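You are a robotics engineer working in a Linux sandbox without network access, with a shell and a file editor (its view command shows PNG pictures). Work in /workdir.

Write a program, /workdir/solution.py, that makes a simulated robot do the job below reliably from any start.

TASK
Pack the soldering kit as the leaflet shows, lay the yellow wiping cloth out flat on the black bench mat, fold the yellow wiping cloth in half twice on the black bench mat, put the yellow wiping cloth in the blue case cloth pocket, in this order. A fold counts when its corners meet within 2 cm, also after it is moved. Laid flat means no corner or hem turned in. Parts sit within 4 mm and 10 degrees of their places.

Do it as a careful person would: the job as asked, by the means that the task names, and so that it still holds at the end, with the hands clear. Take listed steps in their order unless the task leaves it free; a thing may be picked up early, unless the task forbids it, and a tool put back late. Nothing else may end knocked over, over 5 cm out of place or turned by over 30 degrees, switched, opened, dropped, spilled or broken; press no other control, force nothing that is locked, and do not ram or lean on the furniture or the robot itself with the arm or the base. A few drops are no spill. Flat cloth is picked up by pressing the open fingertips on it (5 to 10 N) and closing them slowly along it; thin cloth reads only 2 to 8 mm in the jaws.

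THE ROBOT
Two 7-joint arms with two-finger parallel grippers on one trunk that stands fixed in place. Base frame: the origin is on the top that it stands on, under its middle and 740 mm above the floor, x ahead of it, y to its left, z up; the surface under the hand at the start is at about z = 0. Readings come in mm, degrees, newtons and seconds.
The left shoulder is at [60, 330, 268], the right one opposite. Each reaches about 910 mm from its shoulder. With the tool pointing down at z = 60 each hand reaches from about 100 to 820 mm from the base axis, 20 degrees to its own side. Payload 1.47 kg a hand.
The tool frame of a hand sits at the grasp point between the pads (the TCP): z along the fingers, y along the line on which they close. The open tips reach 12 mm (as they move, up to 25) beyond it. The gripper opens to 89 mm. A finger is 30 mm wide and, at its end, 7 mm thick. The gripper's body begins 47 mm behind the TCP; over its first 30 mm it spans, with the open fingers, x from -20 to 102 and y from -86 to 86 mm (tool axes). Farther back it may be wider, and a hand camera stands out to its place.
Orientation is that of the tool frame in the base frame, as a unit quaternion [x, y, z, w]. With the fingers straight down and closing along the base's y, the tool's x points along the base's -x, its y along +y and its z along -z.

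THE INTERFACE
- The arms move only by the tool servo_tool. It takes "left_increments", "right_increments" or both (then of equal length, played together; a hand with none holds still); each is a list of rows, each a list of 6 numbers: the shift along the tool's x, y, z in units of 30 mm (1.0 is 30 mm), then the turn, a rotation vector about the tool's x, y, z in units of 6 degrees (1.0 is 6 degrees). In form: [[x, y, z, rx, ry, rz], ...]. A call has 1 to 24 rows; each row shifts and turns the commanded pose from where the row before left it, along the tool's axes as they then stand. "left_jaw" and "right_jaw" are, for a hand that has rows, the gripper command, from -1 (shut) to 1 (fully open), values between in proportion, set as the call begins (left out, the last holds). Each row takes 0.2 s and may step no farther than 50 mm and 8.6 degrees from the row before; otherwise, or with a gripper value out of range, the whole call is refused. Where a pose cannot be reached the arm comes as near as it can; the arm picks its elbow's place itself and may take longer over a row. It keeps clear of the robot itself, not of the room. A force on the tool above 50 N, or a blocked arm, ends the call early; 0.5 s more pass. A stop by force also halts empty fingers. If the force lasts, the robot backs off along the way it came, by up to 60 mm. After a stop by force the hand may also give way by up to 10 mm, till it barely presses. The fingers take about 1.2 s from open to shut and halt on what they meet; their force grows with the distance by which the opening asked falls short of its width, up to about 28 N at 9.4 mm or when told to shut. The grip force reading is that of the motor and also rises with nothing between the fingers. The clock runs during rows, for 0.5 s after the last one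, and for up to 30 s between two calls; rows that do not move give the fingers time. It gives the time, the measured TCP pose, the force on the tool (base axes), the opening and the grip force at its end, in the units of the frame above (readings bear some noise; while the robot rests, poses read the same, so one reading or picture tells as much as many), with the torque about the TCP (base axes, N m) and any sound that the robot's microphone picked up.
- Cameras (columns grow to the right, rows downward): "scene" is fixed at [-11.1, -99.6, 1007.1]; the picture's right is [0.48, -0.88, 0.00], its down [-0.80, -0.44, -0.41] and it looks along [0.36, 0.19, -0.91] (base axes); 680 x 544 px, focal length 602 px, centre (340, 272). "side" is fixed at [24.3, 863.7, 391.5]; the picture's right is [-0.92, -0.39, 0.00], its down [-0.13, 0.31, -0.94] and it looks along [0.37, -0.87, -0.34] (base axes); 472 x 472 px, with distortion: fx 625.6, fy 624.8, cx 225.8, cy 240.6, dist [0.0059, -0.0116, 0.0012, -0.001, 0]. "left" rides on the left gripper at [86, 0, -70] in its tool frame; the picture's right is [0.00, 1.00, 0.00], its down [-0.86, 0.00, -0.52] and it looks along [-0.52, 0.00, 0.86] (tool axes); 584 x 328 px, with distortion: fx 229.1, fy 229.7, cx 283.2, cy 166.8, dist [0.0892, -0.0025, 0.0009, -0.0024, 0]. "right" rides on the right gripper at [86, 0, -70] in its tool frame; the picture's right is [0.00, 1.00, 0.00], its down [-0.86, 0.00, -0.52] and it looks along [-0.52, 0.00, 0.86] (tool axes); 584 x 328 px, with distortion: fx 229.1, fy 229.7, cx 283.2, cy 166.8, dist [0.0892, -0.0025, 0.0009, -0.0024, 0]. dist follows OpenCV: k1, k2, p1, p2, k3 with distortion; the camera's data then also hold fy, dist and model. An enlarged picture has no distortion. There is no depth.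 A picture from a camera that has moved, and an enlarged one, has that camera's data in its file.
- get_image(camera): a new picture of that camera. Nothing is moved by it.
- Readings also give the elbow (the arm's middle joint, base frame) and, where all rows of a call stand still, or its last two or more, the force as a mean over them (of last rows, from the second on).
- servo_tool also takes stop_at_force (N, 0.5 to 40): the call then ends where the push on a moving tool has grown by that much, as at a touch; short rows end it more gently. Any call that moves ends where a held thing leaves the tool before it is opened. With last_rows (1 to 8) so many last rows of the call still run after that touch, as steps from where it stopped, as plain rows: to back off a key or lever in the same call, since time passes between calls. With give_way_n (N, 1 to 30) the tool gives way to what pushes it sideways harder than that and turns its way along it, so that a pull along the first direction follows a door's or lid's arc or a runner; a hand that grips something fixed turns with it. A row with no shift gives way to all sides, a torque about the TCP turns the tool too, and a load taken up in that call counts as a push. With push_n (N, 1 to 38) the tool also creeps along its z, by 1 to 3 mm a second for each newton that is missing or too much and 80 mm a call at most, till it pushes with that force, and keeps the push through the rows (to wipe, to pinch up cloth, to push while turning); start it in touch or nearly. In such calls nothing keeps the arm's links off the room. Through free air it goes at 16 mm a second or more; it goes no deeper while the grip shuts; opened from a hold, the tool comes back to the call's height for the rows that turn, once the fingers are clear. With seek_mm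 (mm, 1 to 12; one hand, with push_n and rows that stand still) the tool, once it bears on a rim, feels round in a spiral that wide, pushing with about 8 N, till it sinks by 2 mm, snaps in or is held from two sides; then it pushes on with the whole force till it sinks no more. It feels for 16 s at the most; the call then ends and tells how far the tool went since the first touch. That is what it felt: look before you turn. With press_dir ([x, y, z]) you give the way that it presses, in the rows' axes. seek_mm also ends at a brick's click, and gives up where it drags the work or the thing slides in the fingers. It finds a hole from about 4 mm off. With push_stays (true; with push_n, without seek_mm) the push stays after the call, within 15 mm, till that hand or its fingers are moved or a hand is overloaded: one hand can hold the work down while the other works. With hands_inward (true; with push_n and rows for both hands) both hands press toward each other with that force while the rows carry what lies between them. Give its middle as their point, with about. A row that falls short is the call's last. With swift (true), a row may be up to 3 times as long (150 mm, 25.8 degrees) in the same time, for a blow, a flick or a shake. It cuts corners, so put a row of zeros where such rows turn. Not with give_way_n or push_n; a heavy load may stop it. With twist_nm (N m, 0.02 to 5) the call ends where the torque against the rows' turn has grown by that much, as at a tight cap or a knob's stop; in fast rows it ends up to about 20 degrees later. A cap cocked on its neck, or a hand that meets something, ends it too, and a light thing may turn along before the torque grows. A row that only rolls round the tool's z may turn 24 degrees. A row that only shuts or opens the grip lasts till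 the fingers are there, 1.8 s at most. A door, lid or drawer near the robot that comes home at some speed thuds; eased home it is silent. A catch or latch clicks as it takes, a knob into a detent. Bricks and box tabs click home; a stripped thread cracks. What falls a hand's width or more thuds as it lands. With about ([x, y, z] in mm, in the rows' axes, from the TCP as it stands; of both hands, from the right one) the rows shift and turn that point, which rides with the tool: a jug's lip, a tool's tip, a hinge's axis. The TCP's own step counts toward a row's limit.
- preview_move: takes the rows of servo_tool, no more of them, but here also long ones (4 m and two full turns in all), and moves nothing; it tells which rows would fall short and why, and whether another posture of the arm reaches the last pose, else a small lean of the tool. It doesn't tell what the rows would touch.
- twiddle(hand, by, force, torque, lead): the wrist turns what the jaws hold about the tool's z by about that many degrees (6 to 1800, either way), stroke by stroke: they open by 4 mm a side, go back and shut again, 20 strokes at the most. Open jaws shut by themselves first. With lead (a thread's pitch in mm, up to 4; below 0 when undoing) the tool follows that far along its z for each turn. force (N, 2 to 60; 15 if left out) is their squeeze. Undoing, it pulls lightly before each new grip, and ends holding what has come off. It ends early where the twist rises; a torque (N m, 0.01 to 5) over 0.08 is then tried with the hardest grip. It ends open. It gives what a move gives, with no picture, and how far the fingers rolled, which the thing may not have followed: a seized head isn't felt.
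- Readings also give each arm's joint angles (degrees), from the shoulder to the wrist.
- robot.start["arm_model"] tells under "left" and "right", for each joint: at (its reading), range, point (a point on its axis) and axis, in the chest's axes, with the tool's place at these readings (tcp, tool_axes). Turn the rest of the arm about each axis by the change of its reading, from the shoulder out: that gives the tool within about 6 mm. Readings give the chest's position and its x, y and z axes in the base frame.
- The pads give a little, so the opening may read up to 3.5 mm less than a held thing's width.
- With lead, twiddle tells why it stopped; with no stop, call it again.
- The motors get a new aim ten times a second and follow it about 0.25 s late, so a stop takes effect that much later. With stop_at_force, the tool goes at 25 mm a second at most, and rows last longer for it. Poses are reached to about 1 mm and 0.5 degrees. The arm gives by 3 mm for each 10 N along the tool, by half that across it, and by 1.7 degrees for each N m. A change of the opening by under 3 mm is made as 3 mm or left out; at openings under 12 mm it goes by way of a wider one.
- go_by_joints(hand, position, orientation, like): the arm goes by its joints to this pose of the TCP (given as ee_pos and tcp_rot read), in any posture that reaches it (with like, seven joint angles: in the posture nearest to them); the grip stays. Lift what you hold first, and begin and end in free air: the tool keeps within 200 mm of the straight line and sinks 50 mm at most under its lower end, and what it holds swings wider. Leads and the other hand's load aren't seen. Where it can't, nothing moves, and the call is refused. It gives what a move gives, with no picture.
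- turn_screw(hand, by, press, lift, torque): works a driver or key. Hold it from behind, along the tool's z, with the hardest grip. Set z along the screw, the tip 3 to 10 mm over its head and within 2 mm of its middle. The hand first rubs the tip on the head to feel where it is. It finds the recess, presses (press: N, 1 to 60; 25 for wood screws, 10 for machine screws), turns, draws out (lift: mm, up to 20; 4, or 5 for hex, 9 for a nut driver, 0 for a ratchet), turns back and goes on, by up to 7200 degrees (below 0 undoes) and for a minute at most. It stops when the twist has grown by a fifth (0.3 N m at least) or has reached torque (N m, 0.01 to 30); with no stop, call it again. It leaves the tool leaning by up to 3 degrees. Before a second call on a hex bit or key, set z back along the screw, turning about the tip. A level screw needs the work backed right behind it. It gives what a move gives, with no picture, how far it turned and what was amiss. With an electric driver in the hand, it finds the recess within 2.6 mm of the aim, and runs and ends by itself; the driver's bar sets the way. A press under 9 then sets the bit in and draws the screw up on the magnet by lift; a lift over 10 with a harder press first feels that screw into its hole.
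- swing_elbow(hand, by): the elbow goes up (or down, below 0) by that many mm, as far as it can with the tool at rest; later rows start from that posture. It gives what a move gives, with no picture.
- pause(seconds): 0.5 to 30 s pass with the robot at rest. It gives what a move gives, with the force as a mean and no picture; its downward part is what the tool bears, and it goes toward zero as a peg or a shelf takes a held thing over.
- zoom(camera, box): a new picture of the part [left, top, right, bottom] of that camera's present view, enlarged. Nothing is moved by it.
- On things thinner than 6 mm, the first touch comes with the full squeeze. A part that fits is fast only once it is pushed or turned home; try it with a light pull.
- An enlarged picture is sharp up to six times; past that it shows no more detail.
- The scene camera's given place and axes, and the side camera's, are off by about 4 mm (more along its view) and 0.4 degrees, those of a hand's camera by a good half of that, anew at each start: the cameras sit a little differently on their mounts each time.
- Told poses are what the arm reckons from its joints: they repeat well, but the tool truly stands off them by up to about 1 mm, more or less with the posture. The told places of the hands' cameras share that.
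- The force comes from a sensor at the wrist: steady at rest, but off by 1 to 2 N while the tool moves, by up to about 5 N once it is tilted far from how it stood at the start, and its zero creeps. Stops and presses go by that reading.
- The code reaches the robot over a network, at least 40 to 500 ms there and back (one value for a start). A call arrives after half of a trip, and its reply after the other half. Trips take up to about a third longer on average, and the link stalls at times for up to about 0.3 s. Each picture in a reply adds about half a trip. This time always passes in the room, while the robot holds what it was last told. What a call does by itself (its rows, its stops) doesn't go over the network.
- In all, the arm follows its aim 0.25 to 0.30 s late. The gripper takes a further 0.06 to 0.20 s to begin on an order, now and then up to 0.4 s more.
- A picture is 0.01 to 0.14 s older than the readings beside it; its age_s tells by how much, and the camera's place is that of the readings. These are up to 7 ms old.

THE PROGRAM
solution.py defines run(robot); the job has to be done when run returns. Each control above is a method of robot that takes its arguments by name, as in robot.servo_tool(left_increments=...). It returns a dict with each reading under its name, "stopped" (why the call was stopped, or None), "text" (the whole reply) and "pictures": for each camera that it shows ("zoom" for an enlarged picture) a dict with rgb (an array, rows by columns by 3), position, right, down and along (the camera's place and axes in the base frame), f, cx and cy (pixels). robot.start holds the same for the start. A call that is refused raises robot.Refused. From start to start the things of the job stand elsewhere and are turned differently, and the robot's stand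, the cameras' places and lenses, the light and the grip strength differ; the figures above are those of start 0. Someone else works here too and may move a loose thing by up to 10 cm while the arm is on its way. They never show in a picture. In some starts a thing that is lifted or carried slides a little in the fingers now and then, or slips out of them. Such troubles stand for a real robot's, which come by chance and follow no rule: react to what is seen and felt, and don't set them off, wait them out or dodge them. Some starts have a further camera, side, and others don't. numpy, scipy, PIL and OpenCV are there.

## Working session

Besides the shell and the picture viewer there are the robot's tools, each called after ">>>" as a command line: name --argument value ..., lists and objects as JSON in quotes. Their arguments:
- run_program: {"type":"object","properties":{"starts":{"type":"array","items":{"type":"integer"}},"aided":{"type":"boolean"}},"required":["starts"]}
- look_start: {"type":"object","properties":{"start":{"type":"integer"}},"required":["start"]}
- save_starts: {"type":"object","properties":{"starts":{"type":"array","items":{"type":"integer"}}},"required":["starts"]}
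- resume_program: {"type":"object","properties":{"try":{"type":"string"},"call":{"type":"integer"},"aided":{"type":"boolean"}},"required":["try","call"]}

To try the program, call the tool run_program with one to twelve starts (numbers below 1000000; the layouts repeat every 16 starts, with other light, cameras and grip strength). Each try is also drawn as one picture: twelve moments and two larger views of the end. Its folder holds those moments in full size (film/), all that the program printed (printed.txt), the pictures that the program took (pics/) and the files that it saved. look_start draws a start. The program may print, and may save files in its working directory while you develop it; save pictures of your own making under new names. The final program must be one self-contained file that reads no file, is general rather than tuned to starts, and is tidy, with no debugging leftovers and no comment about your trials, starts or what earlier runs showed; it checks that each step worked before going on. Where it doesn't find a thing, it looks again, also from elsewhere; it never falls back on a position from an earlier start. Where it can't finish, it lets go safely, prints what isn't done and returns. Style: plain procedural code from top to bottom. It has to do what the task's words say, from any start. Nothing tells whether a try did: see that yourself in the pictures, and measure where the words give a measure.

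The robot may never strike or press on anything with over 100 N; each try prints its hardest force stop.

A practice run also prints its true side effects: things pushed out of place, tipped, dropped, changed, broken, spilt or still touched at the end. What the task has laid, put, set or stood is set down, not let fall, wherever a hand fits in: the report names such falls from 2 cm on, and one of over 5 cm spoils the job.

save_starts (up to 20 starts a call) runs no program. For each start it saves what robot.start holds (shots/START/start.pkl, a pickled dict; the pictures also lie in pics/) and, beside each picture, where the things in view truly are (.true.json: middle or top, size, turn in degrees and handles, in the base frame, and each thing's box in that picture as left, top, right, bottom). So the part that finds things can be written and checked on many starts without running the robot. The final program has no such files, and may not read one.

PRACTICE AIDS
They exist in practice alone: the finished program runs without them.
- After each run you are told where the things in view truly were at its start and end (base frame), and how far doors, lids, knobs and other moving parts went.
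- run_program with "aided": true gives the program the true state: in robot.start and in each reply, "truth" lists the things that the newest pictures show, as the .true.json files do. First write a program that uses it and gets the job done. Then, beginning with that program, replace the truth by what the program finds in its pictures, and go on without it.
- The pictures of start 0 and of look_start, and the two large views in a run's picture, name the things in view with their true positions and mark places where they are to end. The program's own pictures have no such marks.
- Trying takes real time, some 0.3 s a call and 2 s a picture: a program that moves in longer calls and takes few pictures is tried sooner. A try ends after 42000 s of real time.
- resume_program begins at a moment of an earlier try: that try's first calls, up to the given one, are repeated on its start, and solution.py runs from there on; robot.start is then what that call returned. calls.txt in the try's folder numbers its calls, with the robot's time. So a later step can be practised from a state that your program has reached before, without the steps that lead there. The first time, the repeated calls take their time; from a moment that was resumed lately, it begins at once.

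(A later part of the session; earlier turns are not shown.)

>>> run_program --starts '[0]'

```text
start 0: the program crashed; ended at 54 s after 26 calls; force stops 0; side effects: none; picture: runs/006_start0/film.png
truly, at the start (base frame, mm): orange gas can middle [416.0, -84.0, 55.0], turned -84.0 degrees; heat gel bottle middle [418.0, 152.0, 40.0], turned -45.0 degrees; red fitting brush middle [262.0, 80.0, 13.0], turned -93.0 degrees; blue fitting brush middle [235.0, 25.0, 13.0], turned -85.0 degrees; small flux tin middle [388.0, 42.0, 18.0], turned 101.0 degrees; green solder reel middle [335.0, 143.0, 23.0], turned 116.0 degrees; red tape spool middle [408.0, -26.0, 14.0], turned -177.0 degrees; brown abrasive block middle [288.0, -53.0, 15.0], turned -81.0 degrees; small olive box middle [221.0, 145.0, 16.0], turned 37.0 degrees; yellow wiping cloth middle [309.0, -221.0, 6.0], its own corners [[175.0, -148.0, 3.0], [168.0, -327.0, 1.0], [441.0, -354.0, 1.0], [446.0, -119.0, 4.0]], 64% lying open; black bench mat top [322.0, 0.0, 2.0], turned 90.0 degrees; blue case cloth pocket top [431.0, 330.0, 4.0], turned 90.0 degrees; soldering kit leaflet middle [595.0, -10.0, 133.0], turned -90.0 degrees; yellow pipe tail middle [363.0, -386.0, 49.0], turned 90.0 degrees; blue pipe tail middle [311.0, -386.0, 49.0], turned 90.0 degrees; blue soldering case middle [345.0, 330.0, 19.0], turned -90.0 degrees
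truly, at the end (base frame, mm): orange gas can middle [416.0, -84.0, 55.0], turned -84.0 degrees; heat gel bottle middle [418.0, 152.0, 40.0], turned -45.0 degrees; red fitting brush middle [262.0, 80.0, 13.0], turned -93.0 degrees; blue fitting brush middle [235.0, 25.0, 13.0], turned -85.0 degrees; small flux tin middle [388.0, 42.0, 18.0], turned 101.0 degrees; green solder reel middle [335.0, 143.0, 23.0], turned 116.0 degrees; red tape spool middle [408.0, -26.0, 14.0], turned -177.0 degrees; brown abrasive block middle [288.0, -53.0, 15.0], turned -81.0 degrees; small olive box middle [221.0, 145.0, 16.0], turned 37.0 degrees; yellow wiping cloth middle [309.0, -221.0, 6.0], its own corners [[175.0, -148.0, 3.0], [168.0, -327.0, 1.0], [441.0, -354.0, 1.0], [446.0, -119.0, 4.0]], 64% lying open; black bench mat top [322.0, 0.0, 2.0], turned 90.0 degrees; blue case cloth pocket top [431.0, 330.0, 4.0], turned 90.0 degrees; blue soldering case middle [345.0, 330.0, 19.0], turned -90.0 degrees; soldering kit leaflet middle [595.0, -10.0, 133.0], turned -90.0 degrees; manifold leaflet middle [509.0, -670.0, 133.0], turned -90.0 degrees; blue pipe tail middle [311.0, -386.0, 49.0], turned 90.0 degrees
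Traceback (most recent call last):
  File "solution.py", line 1064, in run
    pack_kit(job)
    ~~~~~~~~^^^^^
  File "solution.py", line 1043, in pack_kit
    pack_part(job, name)
    ~~~~~~~~~^^^^^^^^^^^
  File "solution.py", line 1024, in pack_part
    if not pick_up(job, name, plan):
           ~~~~~~~^^^^^^^^^^^^^^^^^
  File "solution.py", line 927, in pick_up
    if name not in track(job, view, loose(job)):
                   ~~~~~^^^^^^^^^^^^^^^^^^^^^^^
  File "solution.py", line 786, in track
    pose, sure = refit(view, name, job['parts'][name], 5) if name in job['parts'] else (None, 0)
                 ~~~~~^^^^^^^^^^^^^^^^^^^^^^^^^^^^^^^^^^^
  File "solution.py", line 485, in refit
    pose, _, support = snap([view], part_edges(name), pose, freedom, reach)
                       ~~~~^^^^^^^^^^^^^^^^^^^^^^^^^^^^^^^^^^^^^^^^^^^^^^^^
  File "solution.py", line 343, in snap
    matches = [match_edges({**view, 'pose': view['pose'] @ mount}, fitted, edges, window) for view in views]
               ~~~~~~~~~~~^^^^^^^^^^^^^^^^^^^^^^^^^^^^^^^^^^^^^^^^^^^^^^^^^^^^^^^^^^^^^^^
  File "solution.py", line 298, in match_edges
    for colour, points, normals in edges(view, pose):
                                   ~~~~~^^^^^^^^^^^^
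  File "solution.py", line 245, in edges
    points, normals = outline(view, pose, vertices)
                      ~~~~~~~^^^^^^^^^^^^^^^^^^^^^^
  File "solution.py", line 231, in outline
    points, ahead = (np.column_stack([np.interp(marks + shift, along, axis, period=along[-1])
    ^^^^^^^^^^^^^
  File "solution.py", line 231, in <genexpr>
    points, ahead = (np.column_stack([np.interp(marks + shift, along, axis, period=along[-1])
                                      ~~~~~~~~~^^^^^^^^^^^^^^^^^^^^^^^^^^^^^^^^^^^^^^^^^^^^^^
ValueError: period must be a non-zero value
```

```bash
cd /workdir; cat runs/006*/log.txt
```

```text
case [345.5 329.3   2.7] -0.03 [array([-5.5, -4.2,  3. ]), array([-1.4, -0.6, -1. ]), array([0., 0., 0.])]
missing []
gel bottle left 0.0 [420.6 154.7  66.4  60.    0.    0. ] [315.4 342.7  71.   60.    0.2  -0.2] [119, 119, 119]
```

```bash
cd /workdir && ls -la . src runs && cat build.sh && wc -l src/*
```

```text
.:
total 136
drwxr-xr-x  8 agent agent  4096 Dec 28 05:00 .
drwxr-xr-x 22 root  root   4096 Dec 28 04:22 ..
-rwxr-xr-x  1 agent agent   179 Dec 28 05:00 build.sh
-rw-r--r--  1 agent agent  1552 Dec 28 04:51 col.py
-rw-r--r--  1 agent agent  1076 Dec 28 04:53 dev.py
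-rw-r--r--  1 agent agent  1861 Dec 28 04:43 exp.py
-rw-r--r--  1 agent agent  2340 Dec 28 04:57 fitcase.py
-rw-r--r--  1 agent agent  2909 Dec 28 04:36 lib0.py
drwxr-xr-x  2 agent agent  4096 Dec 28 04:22 pics
drwxr-xr-x  7 agent agent  4096 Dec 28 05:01 runs
drwxr-xr-x 18 agent agent  4096 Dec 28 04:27 shots
-rw-r--r--  1 agent agent 47552 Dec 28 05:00 solution.py
drwxr-xr-x  2 agent agent  4096 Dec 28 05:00 src
drwxr-xr-x  3 agent agent  4096 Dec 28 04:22 start0
-rw-r--r--  1 agent agent  1317 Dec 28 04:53 t1.py
-rw-r--r--  1 agent agent  1082 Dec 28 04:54 t2.py
-rw-r--r--  1 agent agent   931 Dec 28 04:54 t3.py
-rw-r--r--  1 agent agent  1767 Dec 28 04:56 t4.py
-rw-r--r--  1 agent agent  1272 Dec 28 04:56 t5.py
-rw-r--r--  1 agent agent   210 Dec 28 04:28 truth.py
drwxr-xr-x  2 agent agent  4096 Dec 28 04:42 v
-rw-r--r--  1 agent agent  1204 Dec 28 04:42 vis0.py

runs:
total 28
drwxr-xr-x 7 agent agent 4096 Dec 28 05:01 .
drwxr-xr-x 8 agent agent 4096 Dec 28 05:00 ..
drwxr-xr-x 4 agent agent 4096 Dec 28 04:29 002_start12
drwxr-xr-x 4 agent agent 4096 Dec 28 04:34 003_start12
drwxr-xr-x 4 agent agent 4096 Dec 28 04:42 004_start0
drwxr-xr-x 4 agent agent 4096 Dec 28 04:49 005_start0
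drwxr-xr-x 4 agent agent 4096 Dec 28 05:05 006_start0

src:
total 76
drwxr-xr-x 2 agent agent  4096 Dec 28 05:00 .
drwxr-xr-x 8 agent agent  4096 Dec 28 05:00 ..
-rw-r--r-- 1 agent agent  4768 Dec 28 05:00 a_head.py
-rw-r--r-- 1 agent agent 10548 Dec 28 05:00 b_vision.py
-rw-r--r-- 1 agent agent  6160 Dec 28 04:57 c_find.py
-rw-r--r-- 1 agent agent  8718 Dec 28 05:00 d_motion.py
-rw-r--r-- 1 agent agent  5163 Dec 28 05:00 e_look.py
-rw-r--r-- 1 agent agent 11121 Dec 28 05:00 f_pack.py
-rw-r--r-- 1 agent agent   845 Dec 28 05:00 y_run.py
-rw-r--r-- 1 agent agent   229 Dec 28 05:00 z_dev.py
#!/bin/sh
# build.sh [extra file]: development build (with logging); the final one leaves out z_dev
cd /workdir; cat src/[a-z]_*.py $1 > solution.py; python3 -c "import solution"
  128 src/a_head.py
  227 src/b_vision.py
  132 src/c_find.py
  212 src/d_motion.py
  111 src/e_look.py
  234 src/f_pack.py
   23 src/y_run.py
    8 src/z_dev.py
 1075 total
```

```bash
cd /workdir && cat src/a_head.py src/b_vision.py
```

```text
"""Packs the soldering kit, lays the wiping cloth flat, folds it twice and stows it.

Lengths are in mm and angles in degrees. A thing's pose is a 4 x 4 matrix. A hand's
stance is (x, y, z, yaw, tilt, roll): at zero the fingers point down and the hand camera
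is on the robot's side; a positive tilt raises the camera.
"""
import math

import cv2
import numpy as np
from scipy.ndimage import gaussian_filter1d, map_coordinates
from scipy.optimize import least_squares
from scipy.spatial.transform import Rotation


# ---------------------------------------------------------------- geometry

def turn(axis, degrees):
    return Rotation.from_euler(axis, degrees, degrees=True).as_matrix()


def frame(place=(0, 0, 0), rotation=np.eye(3)):
    pose = np.eye(4)
    pose[:3, :3], pose[:3, 3] = rotation, place
    return pose


def apply(pose, points):
    return np.asarray(points, float) @ pose[:3, :3].T + pose[:3, 3]


def nudge(step):
    """The pose for a small shift and rotation vector."""
    return frame(step[:3], Rotation.from_rotvec(step[3:], degrees=True).as_matrix())


def heading(pose):
    return math.degrees(math.atan2(pose[1, 0], pose[0, 0]))


def unit(vectors):
    return vectors / (np.linalg.norm(vectors, axis=-1, keepdims=True) + 1e-9)


def lattice(*axes):
    return np.stack(np.meshgrid(*axes, indexing='ij'), -1).reshape(-1, len(axes)).astype(float)


def lathe(*rings):
    """Vertices of a round body from its (height, radius) rings."""
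    a = np.linspace(0, 2 * np.pi, 32, endpoint=False)
    return np.vstack([np.c_[r * np.cos(a), r * np.sin(a), 0 * a + z] for z, r in rings])


def brick(x, y, z):
    """Vertices of a box that stands on the origin."""
    return lattice([-x / 2, x / 2], [-y / 2, y / 2], [0, z])


# ---------------------------------------------------------------- the things of the job

# Each part: its coloured convex pieces, its size, its recess in the case and the height
# on it that the fingertips reach down to. They are listed in the leaflet's order.
PARTS = {
    'gel bottle': dict(
        pieces=[('blue', lathe((62, 11), (75, 11), (76, 10))),
                ('white', lathe((0, 16), (1, 17), (57, 17), (62, 11.5)))],
        size=(34, 34, 76), recess=(-30, 13, 18.1), tips=40),
    'gas can': dict(
        pieces=[('orange', lathe((0, 19), (1, 20), (84, 20), (90, 14))),
                ('black', lathe((90, 12.4), (105, 12.4), (106, 11.4)))],
        size=(40, 40, 106), recess=(-30, 73.5, 21.2), tips=55),
    'red brush': dict(
        pieces=[('red', lathe((0, 9.7), (2, 11.2), (69, 11.2), (72, 9))),
                ('white', lathe((73, 1.6), (95, 1.6))), ('black', lathe((96, 8.7), (120, 8.7)))],
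        size=(22, 22, 120), recess=(-30, -37.7, 12.1), tips=40),
    'blue brush': dict(
        pieces=[('blue', lathe((0, 9.7), (2, 11.2), (69, 11.2), (72, 9))),
                ('white', lathe((73, 1.6), (95, 1.6))), ('black', lathe((96, 10.7), (120, 10.7)))],
        size=(22, 22, 120), recess=(-30, -81.4, 12.1), tips=40),
    'tape spool': dict(
        pieces=[('white', lathe((22, 20.8), (23.2, 20.8), (24, 20))), ('red', lathe((2, 20.4), (22, 20.4))),
                ('black', lathe((24, 11.4)))],
        size=(41, 41, 24), recess=(-91.6, -72.4, 22), tips=12),
    'solder reel': dict(
        pieces=[('green', lathe((39, 23.3), (41, 23.3), (42, 22.3))), ('green', lathe((0, 23.2), (3, 23.2)))],
        size=(47, 47, 42), recess=(-91.6, -3.9, 24.5), tips=18),
    'flux tin': dict(
        pieces=[('ochre', lathe((23, 26.2), (30, 26.2), (31, 25.2)))],
        size=(52, 52, 31), recess=(-91.6, 69.5, 27.2), tips=15),
    'olive box': dict(
        pieces=[('tan', brick(31.6, 55.6, 27.8))],
        size=(32, 56, 28), recess=(-148.2, -54.6, 17.4, 29.3), tips=14),
    'abrasive block': dict(
        pieces=[('brown', brick(31.4, 77.4, 25.7))],
        size=(32, 78, 26), recess=(-148.2, 47.6, 17.4, 40.2), tips=13),
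}
CASE_HALF = (180, 110)
CASE_WALL = 5
CASE_FLOOR = 4
HIGH_FOAM, LOW_FOAM = 38, 20
HIGH_FOAM_X = (-57, -3.4)
MAT_HALF = (167.5, 190)
MAT_TOP = 2

# Each colour's hue and its tolerance.
COLOURS = {'orange': (26, 10), 'red': (2, 13), 'brown': (10, 13), 'tan': (36, 11), 'ochre': (42, 9),
           'yellow': (48, 11), 'green': (140, 28), 'blue': (218, 20)}


def is_round(name):
    return len(PARTS[name]['recess']) == 3


def foam_top(name):
    return HIGH_FOAM if PARTS[name]['recess'][0] > HIGH_FOAM_X[0] else LOW_FOAM


def seat(name, case):
    """The pose of a part when it sits in its recess."""
    return case @ frame((*PARTS[name]['recess'][:2], CASE_FLOOR))


def hull_of(name):
    """Vertices of the plain solid that encloses a part."""
    x, y, z = PARTS[name]['size']
    return lathe((0, x / 2), (z, x / 2)) if is_round(name) else brick(x, y, z)


# ---------------------------------------------------------------- pictures

def white_gains(rgb):
    """Channel gains that turn a camera's greys neutral."""
    pixels = rgb.reshape(-1, 3)[::7].astype(float) + 1
    gains = np.ones(3)
    for share in (50, 40, 30):
        lit = pixels[(pixels.max(1) > 60) & (pixels.max(1) < 245)]
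        tint = np.ptp(lit * gains, axis=1) / lit.max(1)
        grey = lit[tint <= np.percentile(tint, share)]
        gains = np.median(grey.mean(1, keepdims=True) / grey, 0)
    return gains


def prepare(picture, gains, mount):
    """A view: the picture in neutral colours, with its camera's corrected pose."""
    view = {key: picture[key] for key in ('f', 'cx', 'cy')}
    view['fy'] = picture.get('fy', picture['f'])
    view['dist'] = picture.get('dist', np.zeros(5))
    axes = np.column_stack([picture['right'], picture['down'], picture['along']])
    view['pose'] = frame(picture['position'], axes) @ mount
    view['rgb'] = cv2.GaussianBlur((picture['rgb'] * gains).astype(np.float32), (0, 0), 0.8)
    view['masks'] = {}
    return view


def project(view, points, camera=None):
    camera = view['pose'] if camera is None else camera
    local = (np.asarray(points, float) - camera[:3, 3]) @ camera[:3, :3]
    depth = np.maximum(local[..., 2], 1)
    x, y = np.clip(local[..., 0] / depth, -3, 3), np.clip(local[..., 1] / depth, -3, 3)
    k1, k2, p1, p2, k3 = view['dist']
    r2 = x * x + y * y
    radial = 1 + r2 * (k1 + r2 * (k2 + r2 * k3))
    u = x * radial + 2 * p1 * x * y + p2 * (r2 + 2 * x * x)
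    v = y * radial + p1 * (r2 + 2 * y * y) + 2 * p2 * x * y
    return np.stack([view['f'] * u + view['cx'], view['fy'] * v + view['cy']], -1)


def in_view(view, pixels, margin=2):
    return ((pixels > margin) & (pixels < np.array(view['rgb'].shape[1::-1]) - margin)).all(-1)


def pixels_per_mm(view, points):
    return view['f'] / np.maximum((points - view['pose'][:3, 3]) @ view['pose'][:3, 2], 20)


def ramp(value, middle, width):
    return np.clip((value - middle) / width + 0.5, 0, 1)


def mask(view, colour):
    """How much each pixel has the colour; a clear difference amounts to about 1."""
    if colour not in view['masks']:
        rgb = view['rgb']
        top, low = rgb.max(2), rgb.min(2)
        if colour == 'white':
            value = np.log(low + 10) / 1.3
        elif colour == 'black':
            value = -np.log(top + 10) / 1.3
        elif colour == 'mat':
            value = ramp(-top / (np.percentile(top, 6) + 5), -1.4, .4)
        elif colour == 'not foam':
            red = rgb[..., 0] - 0.6 * np.maximum(rgb[..., 2] - rgb[..., 0], 0)
            value = -np.sqrt(np.maximum(red, 14)) / 3.5
        else:
            hue, tolerance = COLOURS[colour]
            off = np.abs((cv2.cvtColor(rgb, cv2.COLOR_RGB2HSV)[..., 0] - hue + 180) % 360 - 180)
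            value = ramp(-off, -tolerance, 6) * ramp((top - low) / (top + 40), .26, .16)
        view['masks'][colour] = value.astype(np.float32)
    return view['masks'][colour]


def sample(image, pixels):
    return map_coordinates(image, [pixels[..., 1] - .5, pixels[..., 0] - .5], order=1, mode='nearest')


def bench_map(view, image, corner, shape, step, height):
    """The picture laid onto a level plane: rows run along x and columns along y."""
    points = lattice(np.arange(shape[0]) * step + corner[0], np.arange(shape[1]) * step + corner[1], [height])
    pixels = project(view, points)
    return (sample(image, pixels) * in_view(view, pixels)).reshape(shape).astype(np.float32)


def cover(view, solids):
    """The pixels that these convex solids hide."""
    hidden = np.zeros(view['rgb'].shape[:2], np.float32)
    for vertices in solids:
        cv2.fillConvexPoly(hidden, cv2.convexHull(project(view, vertices).astype(np.int32)), 1)
    return hidden


# ---------------------------------------------------------------- fitting models to edges

def outline(view, pose, vertices):
    """Points along a convex solid's outline (own frame), with outward normals in the picture."""
    pixels = project(view, apply(pose, vertices)).astype(np.float32)
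    ring = cv2.convexHull(pixels, returnPoints=False)[:, 0]
    ring = np.r_[ring, ring[0]]
    along = np.r_[0, np.cumsum(np.linalg.norm(np.diff(vertices[ring], axis=0), axis=1))]
    marks = np.arange(1, along[-1], 2.0)
    points, ahead = (np.column_stack([np.interp(marks + shift, along, axis, period=along[-1])
                                      for axis in vertices[ring].T]) for shift in (-0.2, 0.2))
    here = project(view, apply(pose, points))
    normals = unit(project(view, apply(pose, ahead)) - here) @ [[0, -1], [1, 0]]
    return points, normals * np.sign(((here - pixels.mean(0)) * normals).sum(1, keepdims=True))


def part_edges(name, hidden=None):
    """A function that lists the part's visible edges as (colour, points, normals)."""
    def edges(view, pose):
        pieces = sorted(PARTS[name]['pieces'],
                        key=lambda piece: np.linalg.norm(apply(pose, piece[1].mean(0)) - view['pose'][:3, 3]))
        found = []
        for index, (colour, vertices) in enumerate(pieces):
            points, normals = outline(view, pose, vertices)
            pixels = project(view, apply(pose, points))
            free = sample(cover(view, [apply(pose, near) for _, near in pieces[:index]]), pixels) < .5
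            found.append((colour, points[free], normals[free]))
        return found
    return edges


def level_edges(colour, points, outward, solids=()):
    """The same for level edges; outward points away from the colour."""
    def edges(view, pose):
        here = project(view, apply(pose, points))
        normals = unit(project(view, apply(pose, points + np.cross(outward, [0, 0, 1]))) - here) @ [[0, -1], [1, 0]]
        normals *= np.sign(((project(view, apply(pose, points + outward)) - here) * normals).sum(1, keepdims=True))
        free = sample(cv2.dilate(cover(view, solids), np.ones((7, 7))), here) < .5
        return [(colour, points[free], normals[free])]
    return edges


def rectangle(x, y, half_x, half_y, z, count=10):
    """Points on a level rectangle's sides, and their outward directions."""
    t = np.linspace(-.85, .85, count)
    sides = [(np.c_[0 * t + s, t], [s, 0, 0]) for s in (-1, 1)] + [(np.c_[t, 0 * t + s], [0, s, 0]) for s in (-1, 1)]
    points = np.vstack([np.c_[side * [half_x, half_y] + [x, y], 0 * t + z] for side, _ in sides])
    return points, np.repeat([way for _, way in sides], count, 0).astype(float)


def case_edges(solids=()):
    """The rims of the recesses and of the foam."""
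    points, outward = [], []
    for name, part in PARTS.items():
        x, y, *half = part['recess']
        if is_round(name):
            spokes = lathe((0, 1))
            rim = spokes * half[0] + [x, y, foam_top(name)], spokes
        else:
            rim = rectangle(x, y, *half, foam_top(name))
        points.append(rim[0])
        outward.append(rim[1])
    inner_x, inner_y = np.array(CASE_HALF) - CASE_WALL
    step, pocket = HIGH_FOAM_X
    for near, far, z in ((-inner_x, step, LOW_FOAM), (step, pocket, HIGH_FOAM)):
        rim, ways = rectangle((near + far) / 2, 0, (far - near) / 2, inner_y, z, 14)
        keep = np.abs(rim[:, 0] - step) > 1
        points.append(rim[keep])
        outward.append(-ways[keep])
    return level_edges('not foam', np.vstack(points), np.vstack(outward), solids)


def match_edges(view, pose, edges, reach):
    """Where the picture shows each model edge, within reach (mm) of where it is expected."""
    steps = np.linspace(-1, 1, 41)
    found, expected = [], 0
    for colour, points, normals in edges(view, pose):
        world = apply(pose, points)
        scale = pixels_per_mm(view, world)
        span = np.maximum(reach * scale, 2.5)
        here = project(view, world)
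        lines = here[:, None] + normals[:, None] * (span[:, None] * steps)[..., None]
        seen = in_view(view, lines).all(1)
        way = normals[:, None]
        gap = way * np.maximum(2.5, .12 * span)[:, None, None]
        fall = sample(mask(view, colour), lines - gap) - sample(mask(view, colour), lines + gap)
        gap = way * np.maximum(.7, .04 * span)[:, None, None]
        contrast = np.linalg.norm([sample(channel, lines - gap) - sample(channel, lines + gap)
                                   for channel in view['rgb'].transpose(2, 0, 1)], axis=0)
        merit = gaussian_filter1d(np.clip(fall, 0, .4) * contrast, 1, axis=1) * (1 - .3 * steps ** 2)
        best = merit.argmax(1)
        rows = np.arange(len(points))
        good = seen & (fall[rows, best] > .15) & (best > 0) & (best < len(steps) - 1)
        found.append((points[good], lines[rows, best][good], (normals / scale[:, None])[good]))
        expected += seen.sum()
    return [np.concatenate(column) for column in zip(*found)], expected


def snap(views, edges, pose, freedom, reach, mount_freedom=(0,) * 6):
    """Fits a model to the edges in some views of one camera.

    freedom tells how far the pose may be off along and about its own axes, mount_freedom
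    the same for the camera. Returns the pose, the camera's correction and the share of
    the model's edges that the pictures bear out.
    """
    spread = np.r_[freedom, mount_freedom].astype(float)
    free = spread > 0

    def unpack(x):
        step = np.zeros(12)
        step[free] = x * spread[free]
        return pose @ nudge(step[:6]), nudge(step[6:])

    def misfit(x, matches):
        fitted, mount = unpack(x)
        return np.concatenate([((project(view, apply(fitted, points), view['pose'] @ mount) - pixels) * normals).sum(1)
                               for view, ((points, pixels, normals), _) in zip(views, matches)])

    x = np.zeros(free.sum())
    for window in [reach] + [w for w in (10, 7, 5, 3.5, 2.5, 1.5) if w <= reach] + [1.5]:
        fitted, mount = unpack(x)
        matches = [match_edges({**view, 'pose': view['pose'] @ mount}, fitted, edges, window) for view in views]
        if sum(len(match[0][0]) for match in matches) < 12:
            return pose, np.eye(4), 0.0
        soft = window / 5

        def residuals(x):
            off = misfit(x, matches)
            return np.r_[np.sign(off) * np.sqrt(np.log1p((off / soft) ** 2)), x]
        x = least_squares(residuals, x, diff_step=None, max_nfev=25).x
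    tolerance = max(0.7, 0.8 / float(pixels_per_mm(views[0], pose[:3, 3])))
    support = (np.abs(misfit(x, matches)) < tolerance).sum() / max(sum(match[1] for match in matches), 30)
    return (*unpack(x), float(support))
```

```bash
cd /workdir && cat src/c_find.py src/d_motion.py
```

```text
# ---------------------------------------------------------------- finding things

BENCH_CORNER, BENCH_SIZE = np.array([60, -750]), np.array([560, 1500])


def find_pattern(view, colour, pattern, height):
    """The level pose at which a weight pattern (4 mm cells) best matches a colour."""
    image = mask(view, colour)
    corner = BENCH_CORNER - 200
    shape = tuple((BENCH_SIZE + 400) // 4)
    seen = bench_map(view, np.ones_like(image), corner, shape, 4, height)
    plan = bench_map(view, image - np.median(image), corner, shape, 4, height)
    middle = (np.array(pattern.shape[::-1]) - 1) / 2
    best = -np.inf, None
    for angle in range(-24, 25, 3):
        turned = cv2.warpAffine(pattern, cv2.getRotationMatrix2D(tuple(middle), angle, 1), pattern.shape[::-1])
        _, score, _, (column, row) = cv2.minMaxLoc(cv2.matchTemplate(plan * seen, turned, cv2.TM_CCORR))
        if score > best[0]:
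            best = score, frame((*(corner + 4 * (np.array([row, column]) + middle[::-1])), 0), turn('z', angle))
    return best[1]


def pattern_cells(half):
    """The x and y of a pattern's cells, with room to turn it."""
    axis = np.arange(-max(half) - 60, max(half) + 61, 4.0)
    return np.meshgrid(axis, axis, indexing='ij')


def find_case(view, solids=()):
    x, y = pattern_cells(CASE_HALF)
    inside = (np.abs(x) < CASE_HALF[0]) & (np.abs(y) < CASE_HALF[1])
    near = (np.abs(x) < CASE_HALF[0] + 24) & (np.abs(y) < CASE_HALF[1] + 24)
    blue = inside & (x > HIGH_FOAM_X[1])
    for part in PARTS.values():
        cx, cy, *half = part['recess']
        if len(half) == 1:
            blue |= np.hypot(x - cx, y - cy) < half[0]
        else:
            blue |= (np.abs(x - cx) < half[0]) & (np.abs(y - cy) < half[1])
    guess = find_pattern(view, 'blue', np.where(blue, 1, -1.0 * near).astype(np.float32), LOW_FOAM)
    pose, _, support = snap([view], case_edges(solids), guess, (20, 20, 3, .3, .3, 5), 12)
    return pose, support


def find_mat(view):
    x, y = pattern_cells(MAT_HALF)
    depth = np.minimum(MAT_HALF[0] - np.abs(x), MAT_HALF[1] - np.abs(y))
    pattern = np.select([depth > 50, depth > 0, depth > -24], [.3, 1, -1], 0).astype(np.float32)
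    guess = find_pattern(view, 'mat', pattern, MAT_TOP)
    edges = level_edges('black', *rectangle(0, 0, *MAT_HALF, MAT_TOP, 30))
    pose, _, support = snap([view], edges, guess, (20, 20, 0, 0, 0, 5), 12)
    return pose, support


def likeness(view, name, poses):
    """For each pose, how well the part's colours fill its outline and end there."""
    ways = lathe((0, 1))[::2, :2]
    scores = []
    for colour, vertices in PARTS[name]['pieces']:
        vertices = vertices[::4] if len(vertices) > 8 else vertices
        world = np.einsum('pij,vj->pvi', poses[:, :3, :3], vertices) + poses[:, None, :3, 3]
        pixels = project(view, world)
        middle = pixels.mean(1, keepdims=True)
        axis = np.linalg.svd(pixels - middle, full_matrices=False)
        stretch = np.einsum('dk,pk,pkj->pdj', ways, 1 / (axis.S + 1e-6), axis.Vh)
        rim = np.take_along_axis(pixels, (stretch @ pixels.transpose(0, 2, 1)).argmax(2)[..., None], 1)
        rim = (rim + np.roll(rim, 2, 1)) / 2
        outer = rim + unit(stretch + np.roll(stretch, 2, 1)) * 6 * pixels_per_mm(view, world.mean(1))[:, None, None]
        inner = np.concatenate([middle + (rim - middle) * share for share in (.65, .87)], 1)
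        image = mask(view, colour)
        score = np.clip(sample(image, inner).mean(1) - sample(image, outer).mean(1), -1, 1)
        scores.append(score * in_view(view, middle[:, 0]))
    return scores[0] if len(scores) == 1 else .7 * scores[0] + .3 * np.mean(scores[1:], 0)


def postures(name, usual):
    """The rotations in which a part may rest: the usual one, or the others."""
    upright, lying = [np.eye(3)], [turn('y', 90)]
    if 'brush' in name:
        return lying if usual else []
    if usual:
        return upright
    return lying + [turn('y', 180)] if is_round(name) else lying + [turn('x', 90)]


def find_part(view, name, usual=True, area=None, floor=lambda places: MAT_TOP):
    """The part's pose and how sure that is (0 to 1). area tells which places to search."""
    colour, vertices = PARTS[name]['pieces'][0]
    best = None, 0.0
    for posture in postures(name, usual):
        level = frame((0, 0, -apply(frame(rotation=posture), hull_of(name))[:, 2].min()), posture)
        middle = apply(level, vertices.mean(0))
        places = lattice(*[np.arange(c, c + s, 3.0) for c, s in zip(BENCH_CORNER, BENCH_SIZE)], [middle[2]])
        if area is not None:
            places = places[area(places)]
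        places[:, 2] += floor(places)
        pixels = project(view, places)
        seeds = in_view(view, pixels)
        if colour in COLOURS:
            seeds &= sample(mask(view, colour), pixels) > .3
        places = places[seeds]
        if not len(places):
            continue
        spins = [0] if is_round(name) and abs(posture[2, 2]) > .5 else range(0, 360 if is_round(name) else 180, 12)
        poses = []
        for spin in spins:
            batch = np.repeat([frame(rotation=turn('z', spin)) @ frame(-middle) @ level], len(places), 0)
            batch[:, :3, 3] += places
            poses.append(batch)
        scores = np.concatenate([likeness(view, name, batch) for batch in poses])
        poses, centres = np.concatenate(poses), np.tile(places, (len(spins), 1))
        for _ in range(3):
            index = scores.argmax()
            if scores[index] < .2:
                break
            pose, sure = refit(view, name, poses[index], 5)
            if sure > best[1]:
                best = pose, sure
            scores[np.linalg.norm(centres - centres[index], axis=1) < 20] = 0
    return best


def refit(view, name, pose, reach):
    """Fits a resting part near a pose. Returns its pose and how sure that is."""
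    level = np.abs(pose[2, :3]) < .5
    freedom = np.r_[10 * level, 10 * ~level]
    if is_round(name):
        freedom[5] = 0
    pose, _, support = snap([view], part_edges(name), pose, freedom, reach)
    return pose, support * float(ramp(likeness(view, name, pose[None])[0], .3, .5))


# ---------------------------------------------------------------- moving the hands

HANDS = ('left', 'right')
SIDE = {'left': 1, 'right': -1}
DOWN = np.diag([-1.0, 1, -1])
FULL_OPENING = 89
FINGER_HALF = 15
UP = np.array([0, 0, 1.0, 0, 0, 0])


class Unfinished(Exception):
    """A step can't be done; the text tells what is left."""


def other(hand):
    return 'right' if hand == 'left' else 'left'


def pose_of(stance):
    x, y, z, yaw, tilt, roll = stance
    return frame((x, y, z), turn('ZXY', (yaw, roll, tilt)) @ DOWN)


def stance_of(pose, hand):
    """The stance for a tool pose, with the yaw within the range of that hand's wrist."""
    yaw, roll, tilt = Rotation.from_matrix(pose[:3, :3] @ DOWN).as_euler('ZXY', degrees=True)
    yaw = SIDE[hand] * ((SIDE[hand] * yaw + 70) % 360 - 70)
    return np.r_[pose[:3, 3], yaw, tilt, roll]


def tool(job, hand):
    reading = job['reading']
    return frame(reading[hand + '_ee_pos'], Rotation.from_quat(reading[hand + '_tcp_rot']).as_matrix())


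def stance(job, hand):
    return stance_of(tool(job, hand), hand)


def opening(job, hand):
    return job['reading'][hand + '_opening']


def tip_reach(width):
    """How far the fingertips reach beyond the TCP at an opening."""
    return math.sqrt(55 ** 2 - (width / 2 - 9) ** 2) - 30


def rows_through(stances):
    poses = [pose_of(each) for each in stances]
    steps = [np.linalg.inv(a) @ b for a, b in zip(poses, poses[1:])]
    return [[*map(float, step[:3, 3] / 30), *map(float, Rotation.from_matrix(step[:3, :3]).as_rotvec(degrees=True) / 6)]
            for step in steps]


def follow(job, paths, **options):
    """Plays each hand's stances, one a row. Returns why it was stopped, or None."""
    rows = {hand: rows_through([stance(job, hand), *path]) for hand, path in paths.items()}
    for first in range(0, max(map(len, rows.values())), 24):
        calls = {hand + '_increments': each[first:first + 24] for hand, each in rows.items()}
        job['reading'] = job['robot'].servo_tool(**calls, **options)
        if job['reading']['stopped']:
            return job['reading']['stopped']
    return None


def move(job, goals, speed=150, **options):
    """Takes each hand straight to its stance, easing in and out."""
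    starts = {hand: stance(job, hand) for hand in goals}
    spans = [np.abs(goals[hand] - starts[hand]) for hand in goals]
    count = math.ceil(max(max(np.linalg.norm(span[:3]) / (speed * .2), span[3:].sum() / 6.5) for span in spans) + .01)
    if 'stop_at_force' in options or count < 3:
        shares = np.arange(1, count + 1) / count
    else:
        pace = np.r_[.3, .7, np.ones(count - 2), .7, .3]
        shares = np.cumsum(pace) / pace.sum()
    return follow(job, {hand: starts[hand] + np.outer(shares, goals[hand] - starts[hand]) for hand in goals}, **options)


def set_jaws(job, widths, **options):
    calls = {hand + '_increments': [[0.0] * 6] for hand in widths}
    calls.update({hand + '_jaw': float(np.clip(2 * width / FULL_OPENING - 1, -1, 1)) for hand, width in widths.items()})
    job['reading'] = job['robot'].servo_tool(**calls, **options)


def reachable(job, hand, stances):
    """Whether the arm can follow these stances from where it is."""
    path = [stance(job, hand)]
    for goal in stances:
        count = math.ceil(np.abs(goal - path[-1])[3:].sum() / 70 + .01)
        path += list(np.linspace(path[-1], goal, count + 1)[1:])
    try:
        reply = job['robot'].preview_move(**{hand + '_increments': rows_through(path)[:24]})
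    except job['robot'].Refused:
        return False
    return 'fall short' not in reply['text']


# ---------------------------------------------------------------- keeping clear

def hand_boxes(width):
    """The gripper, its camera and the wrist as (low, high) corners in the tool frame."""
    half, tip = width / 2, tip_reach(width)
    fingers = [[(-FINGER_HALF, half, tip - 25), (FINGER_HALF, half + 9, tip)],
               [(-FINGER_HALF, half, tip - 48), (FINGER_HALF, half + 15, tip - 25)],
               [(-FINGER_HALF, half, -85), (FINGER_HALF, half + 41, tip - 48)]]
    mirrored = [[(low[0], -high[1], low[2]), (high[0], -low[1], high[2])] for low, high in fingers]
    body = [[(-20, -55, -80), (20, 55, -47)], [(-38, -58, -150), (38, 58, -80)], [(-55, -55, -300), (55, 55, -150)],
            [(68, -18, -100), (102, 18, -50)], [(30, -10, -135), (80, 10, -80)]]
    return np.array(fingers + mirrored + body, float)


def box_corners(boxes):
    return np.array([lattice(*box.T) for box in boxes])


def surface(name):
    """Points all over a part, in its own frame."""
    x, y, z = PARTS[name]['size']
    heights = np.linspace(0, z, int(z // 10) + 2)
    if is_round(name):
        return np.vstack([lathe(*[(h, x / 2) for h in heights])[::2], lathe((z, x / 5))[::8]])
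    return lattice(np.linspace(-x / 2, x / 2, 5), np.linspace(-y / 2, y / 2, 10), heights)


def case_surface():
    points = lattice(np.linspace(-CASE_HALF[0], CASE_HALF[0], 37), np.linspace(-CASE_HALF[1], CASE_HALF[1], 23), [0])
    points[:, 2] = case_height(points)
    return points


def case_height(points):
    """The height of the case's foam, walls or pocket floor at places in its own frame."""
    x, y = points[..., 0], points[..., 1]
    pocket = (x > HIGH_FOAM_X[1] + 4) & (x < CASE_HALF[0] - CASE_WALL) & (np.abs(y) < CASE_HALF[1] - CASE_WALL)
    return np.select([pocket, x > HIGH_FOAM_X[0] - 4], [CASE_FLOOR, HIGH_FOAM], LOW_FOAM)


def leaflet_surface():
    """The space of the leaflet, which leans back from the mat's far edge, in the mat's frame."""
    points = lattice([0], np.arange(-230, 221, 15), np.arange(0, 271, 15))
    points[:, 0] = MAT_HALF[0] + 5 + .48 * points[:, 2]
    return points


def obstacles(job, but=None):
    clouds = [apply(job['case'], case_surface()), apply(job['mat'], leaflet_surface()), job['cloth']]
    return np.vstack(clouds + [apply(pose, surface(name)) for name, pose in job['parts'].items() if name != but])


def gap(pose, boxes, points):
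    """The least distance of boxes that ride with the tool from the points and the bench."""
    local = (points - pose[:3, 3]) @ pose[:3, :3]
    local = local[(np.abs(local - [0, 0, -100]) < [150, 130, 240]).all(1)]
    outside = np.maximum(np.maximum(boxes[:, :1] - local, local - boxes[:, 1:]), 0)
    middles, halves = boxes.mean(1), np.ptp(boxes, axis=1) / 2
    lowest = (apply(pose, middles)[:, 2] - halves @ np.abs(pose[2, :3])).min() - MAT_TOP
    return min(np.linalg.norm(outside, axis=2).min(initial=50), lowest)


def route(start, goal, boxes, points, via=None):
    """The lowest clear way up, across and down from one stance to another."""
    for height in np.arange(max(start[2], goal[2]), 400, 12):
        corners = [np.r_[each[:2], height, each[3:]] for each in (start, goal)]
        if via is not None:
            corners.insert(1, np.r_[via, height, (start[3:] + goal[3:]) / 2])
        legs = [np.linspace(a, b, int(np.abs(b - a).sum() / 25) + 2) for a, b in zip(corners, corners[1:])]
        if all(gap(pose_of(each), boxes, points) > 12 for each in np.vstack(legs)):
            break
    return corners + [goal]


def routes(hand, start, goal, boxes, points):
    """The straight route, then routes that bend away from the arm's own foot."""
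    yield route(start, goal, boxes, points)
    middle = (start[:2] + goal[:2]) / 2
    for shift in ((70, -30), (130, -90)):
        yield route(start, goal, boxes, points, middle + np.array(shift) * [1, SIDE[hand]])


def go_along(job, hand, stances, speed=200):
    for goal in stances:
        if np.abs(goal - stance(job, hand)).max() > 2:
            stopped = move(job, {hand: goal}, speed)
            if stopped:
                return stopped
    return None


def travel(job, hand, goal):
    """Takes an empty hand to a stance by a clear route. Returns whether it got there."""
    goal = np.array(goal, float)
    ways = list(routes(hand, stance(job, hand), goal, hand_boxes(opening(job, hand)), obstacles(job)))
    way = next((way for way in ways if reachable(job, hand, way)), ways[0])
    return not go_along(job, hand, way) and np.abs(stance(job, hand) - goal).max() < 5


def parking(hand):
    return np.array([330, 590 * SIDE[hand], 350, 30 * SIDE[hand], 0, 0], float)


def park(job, hands=HANDS):
    """Raises the hands and takes them out to the sides, clear of the work and of the cameras."""
    for hand in hands:
        here = stance(job, hand)
        if here[2] < 250:
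            travel(job, hand, np.r_[np.clip(here[0], 300, 400), here[1], 260, here[3], 0, 0])
    for hand in hands:
        if np.abs(stance(job, hand) - parking(hand)).max() > 10:
            move(job, {hand: parking(hand)}, 220)
```

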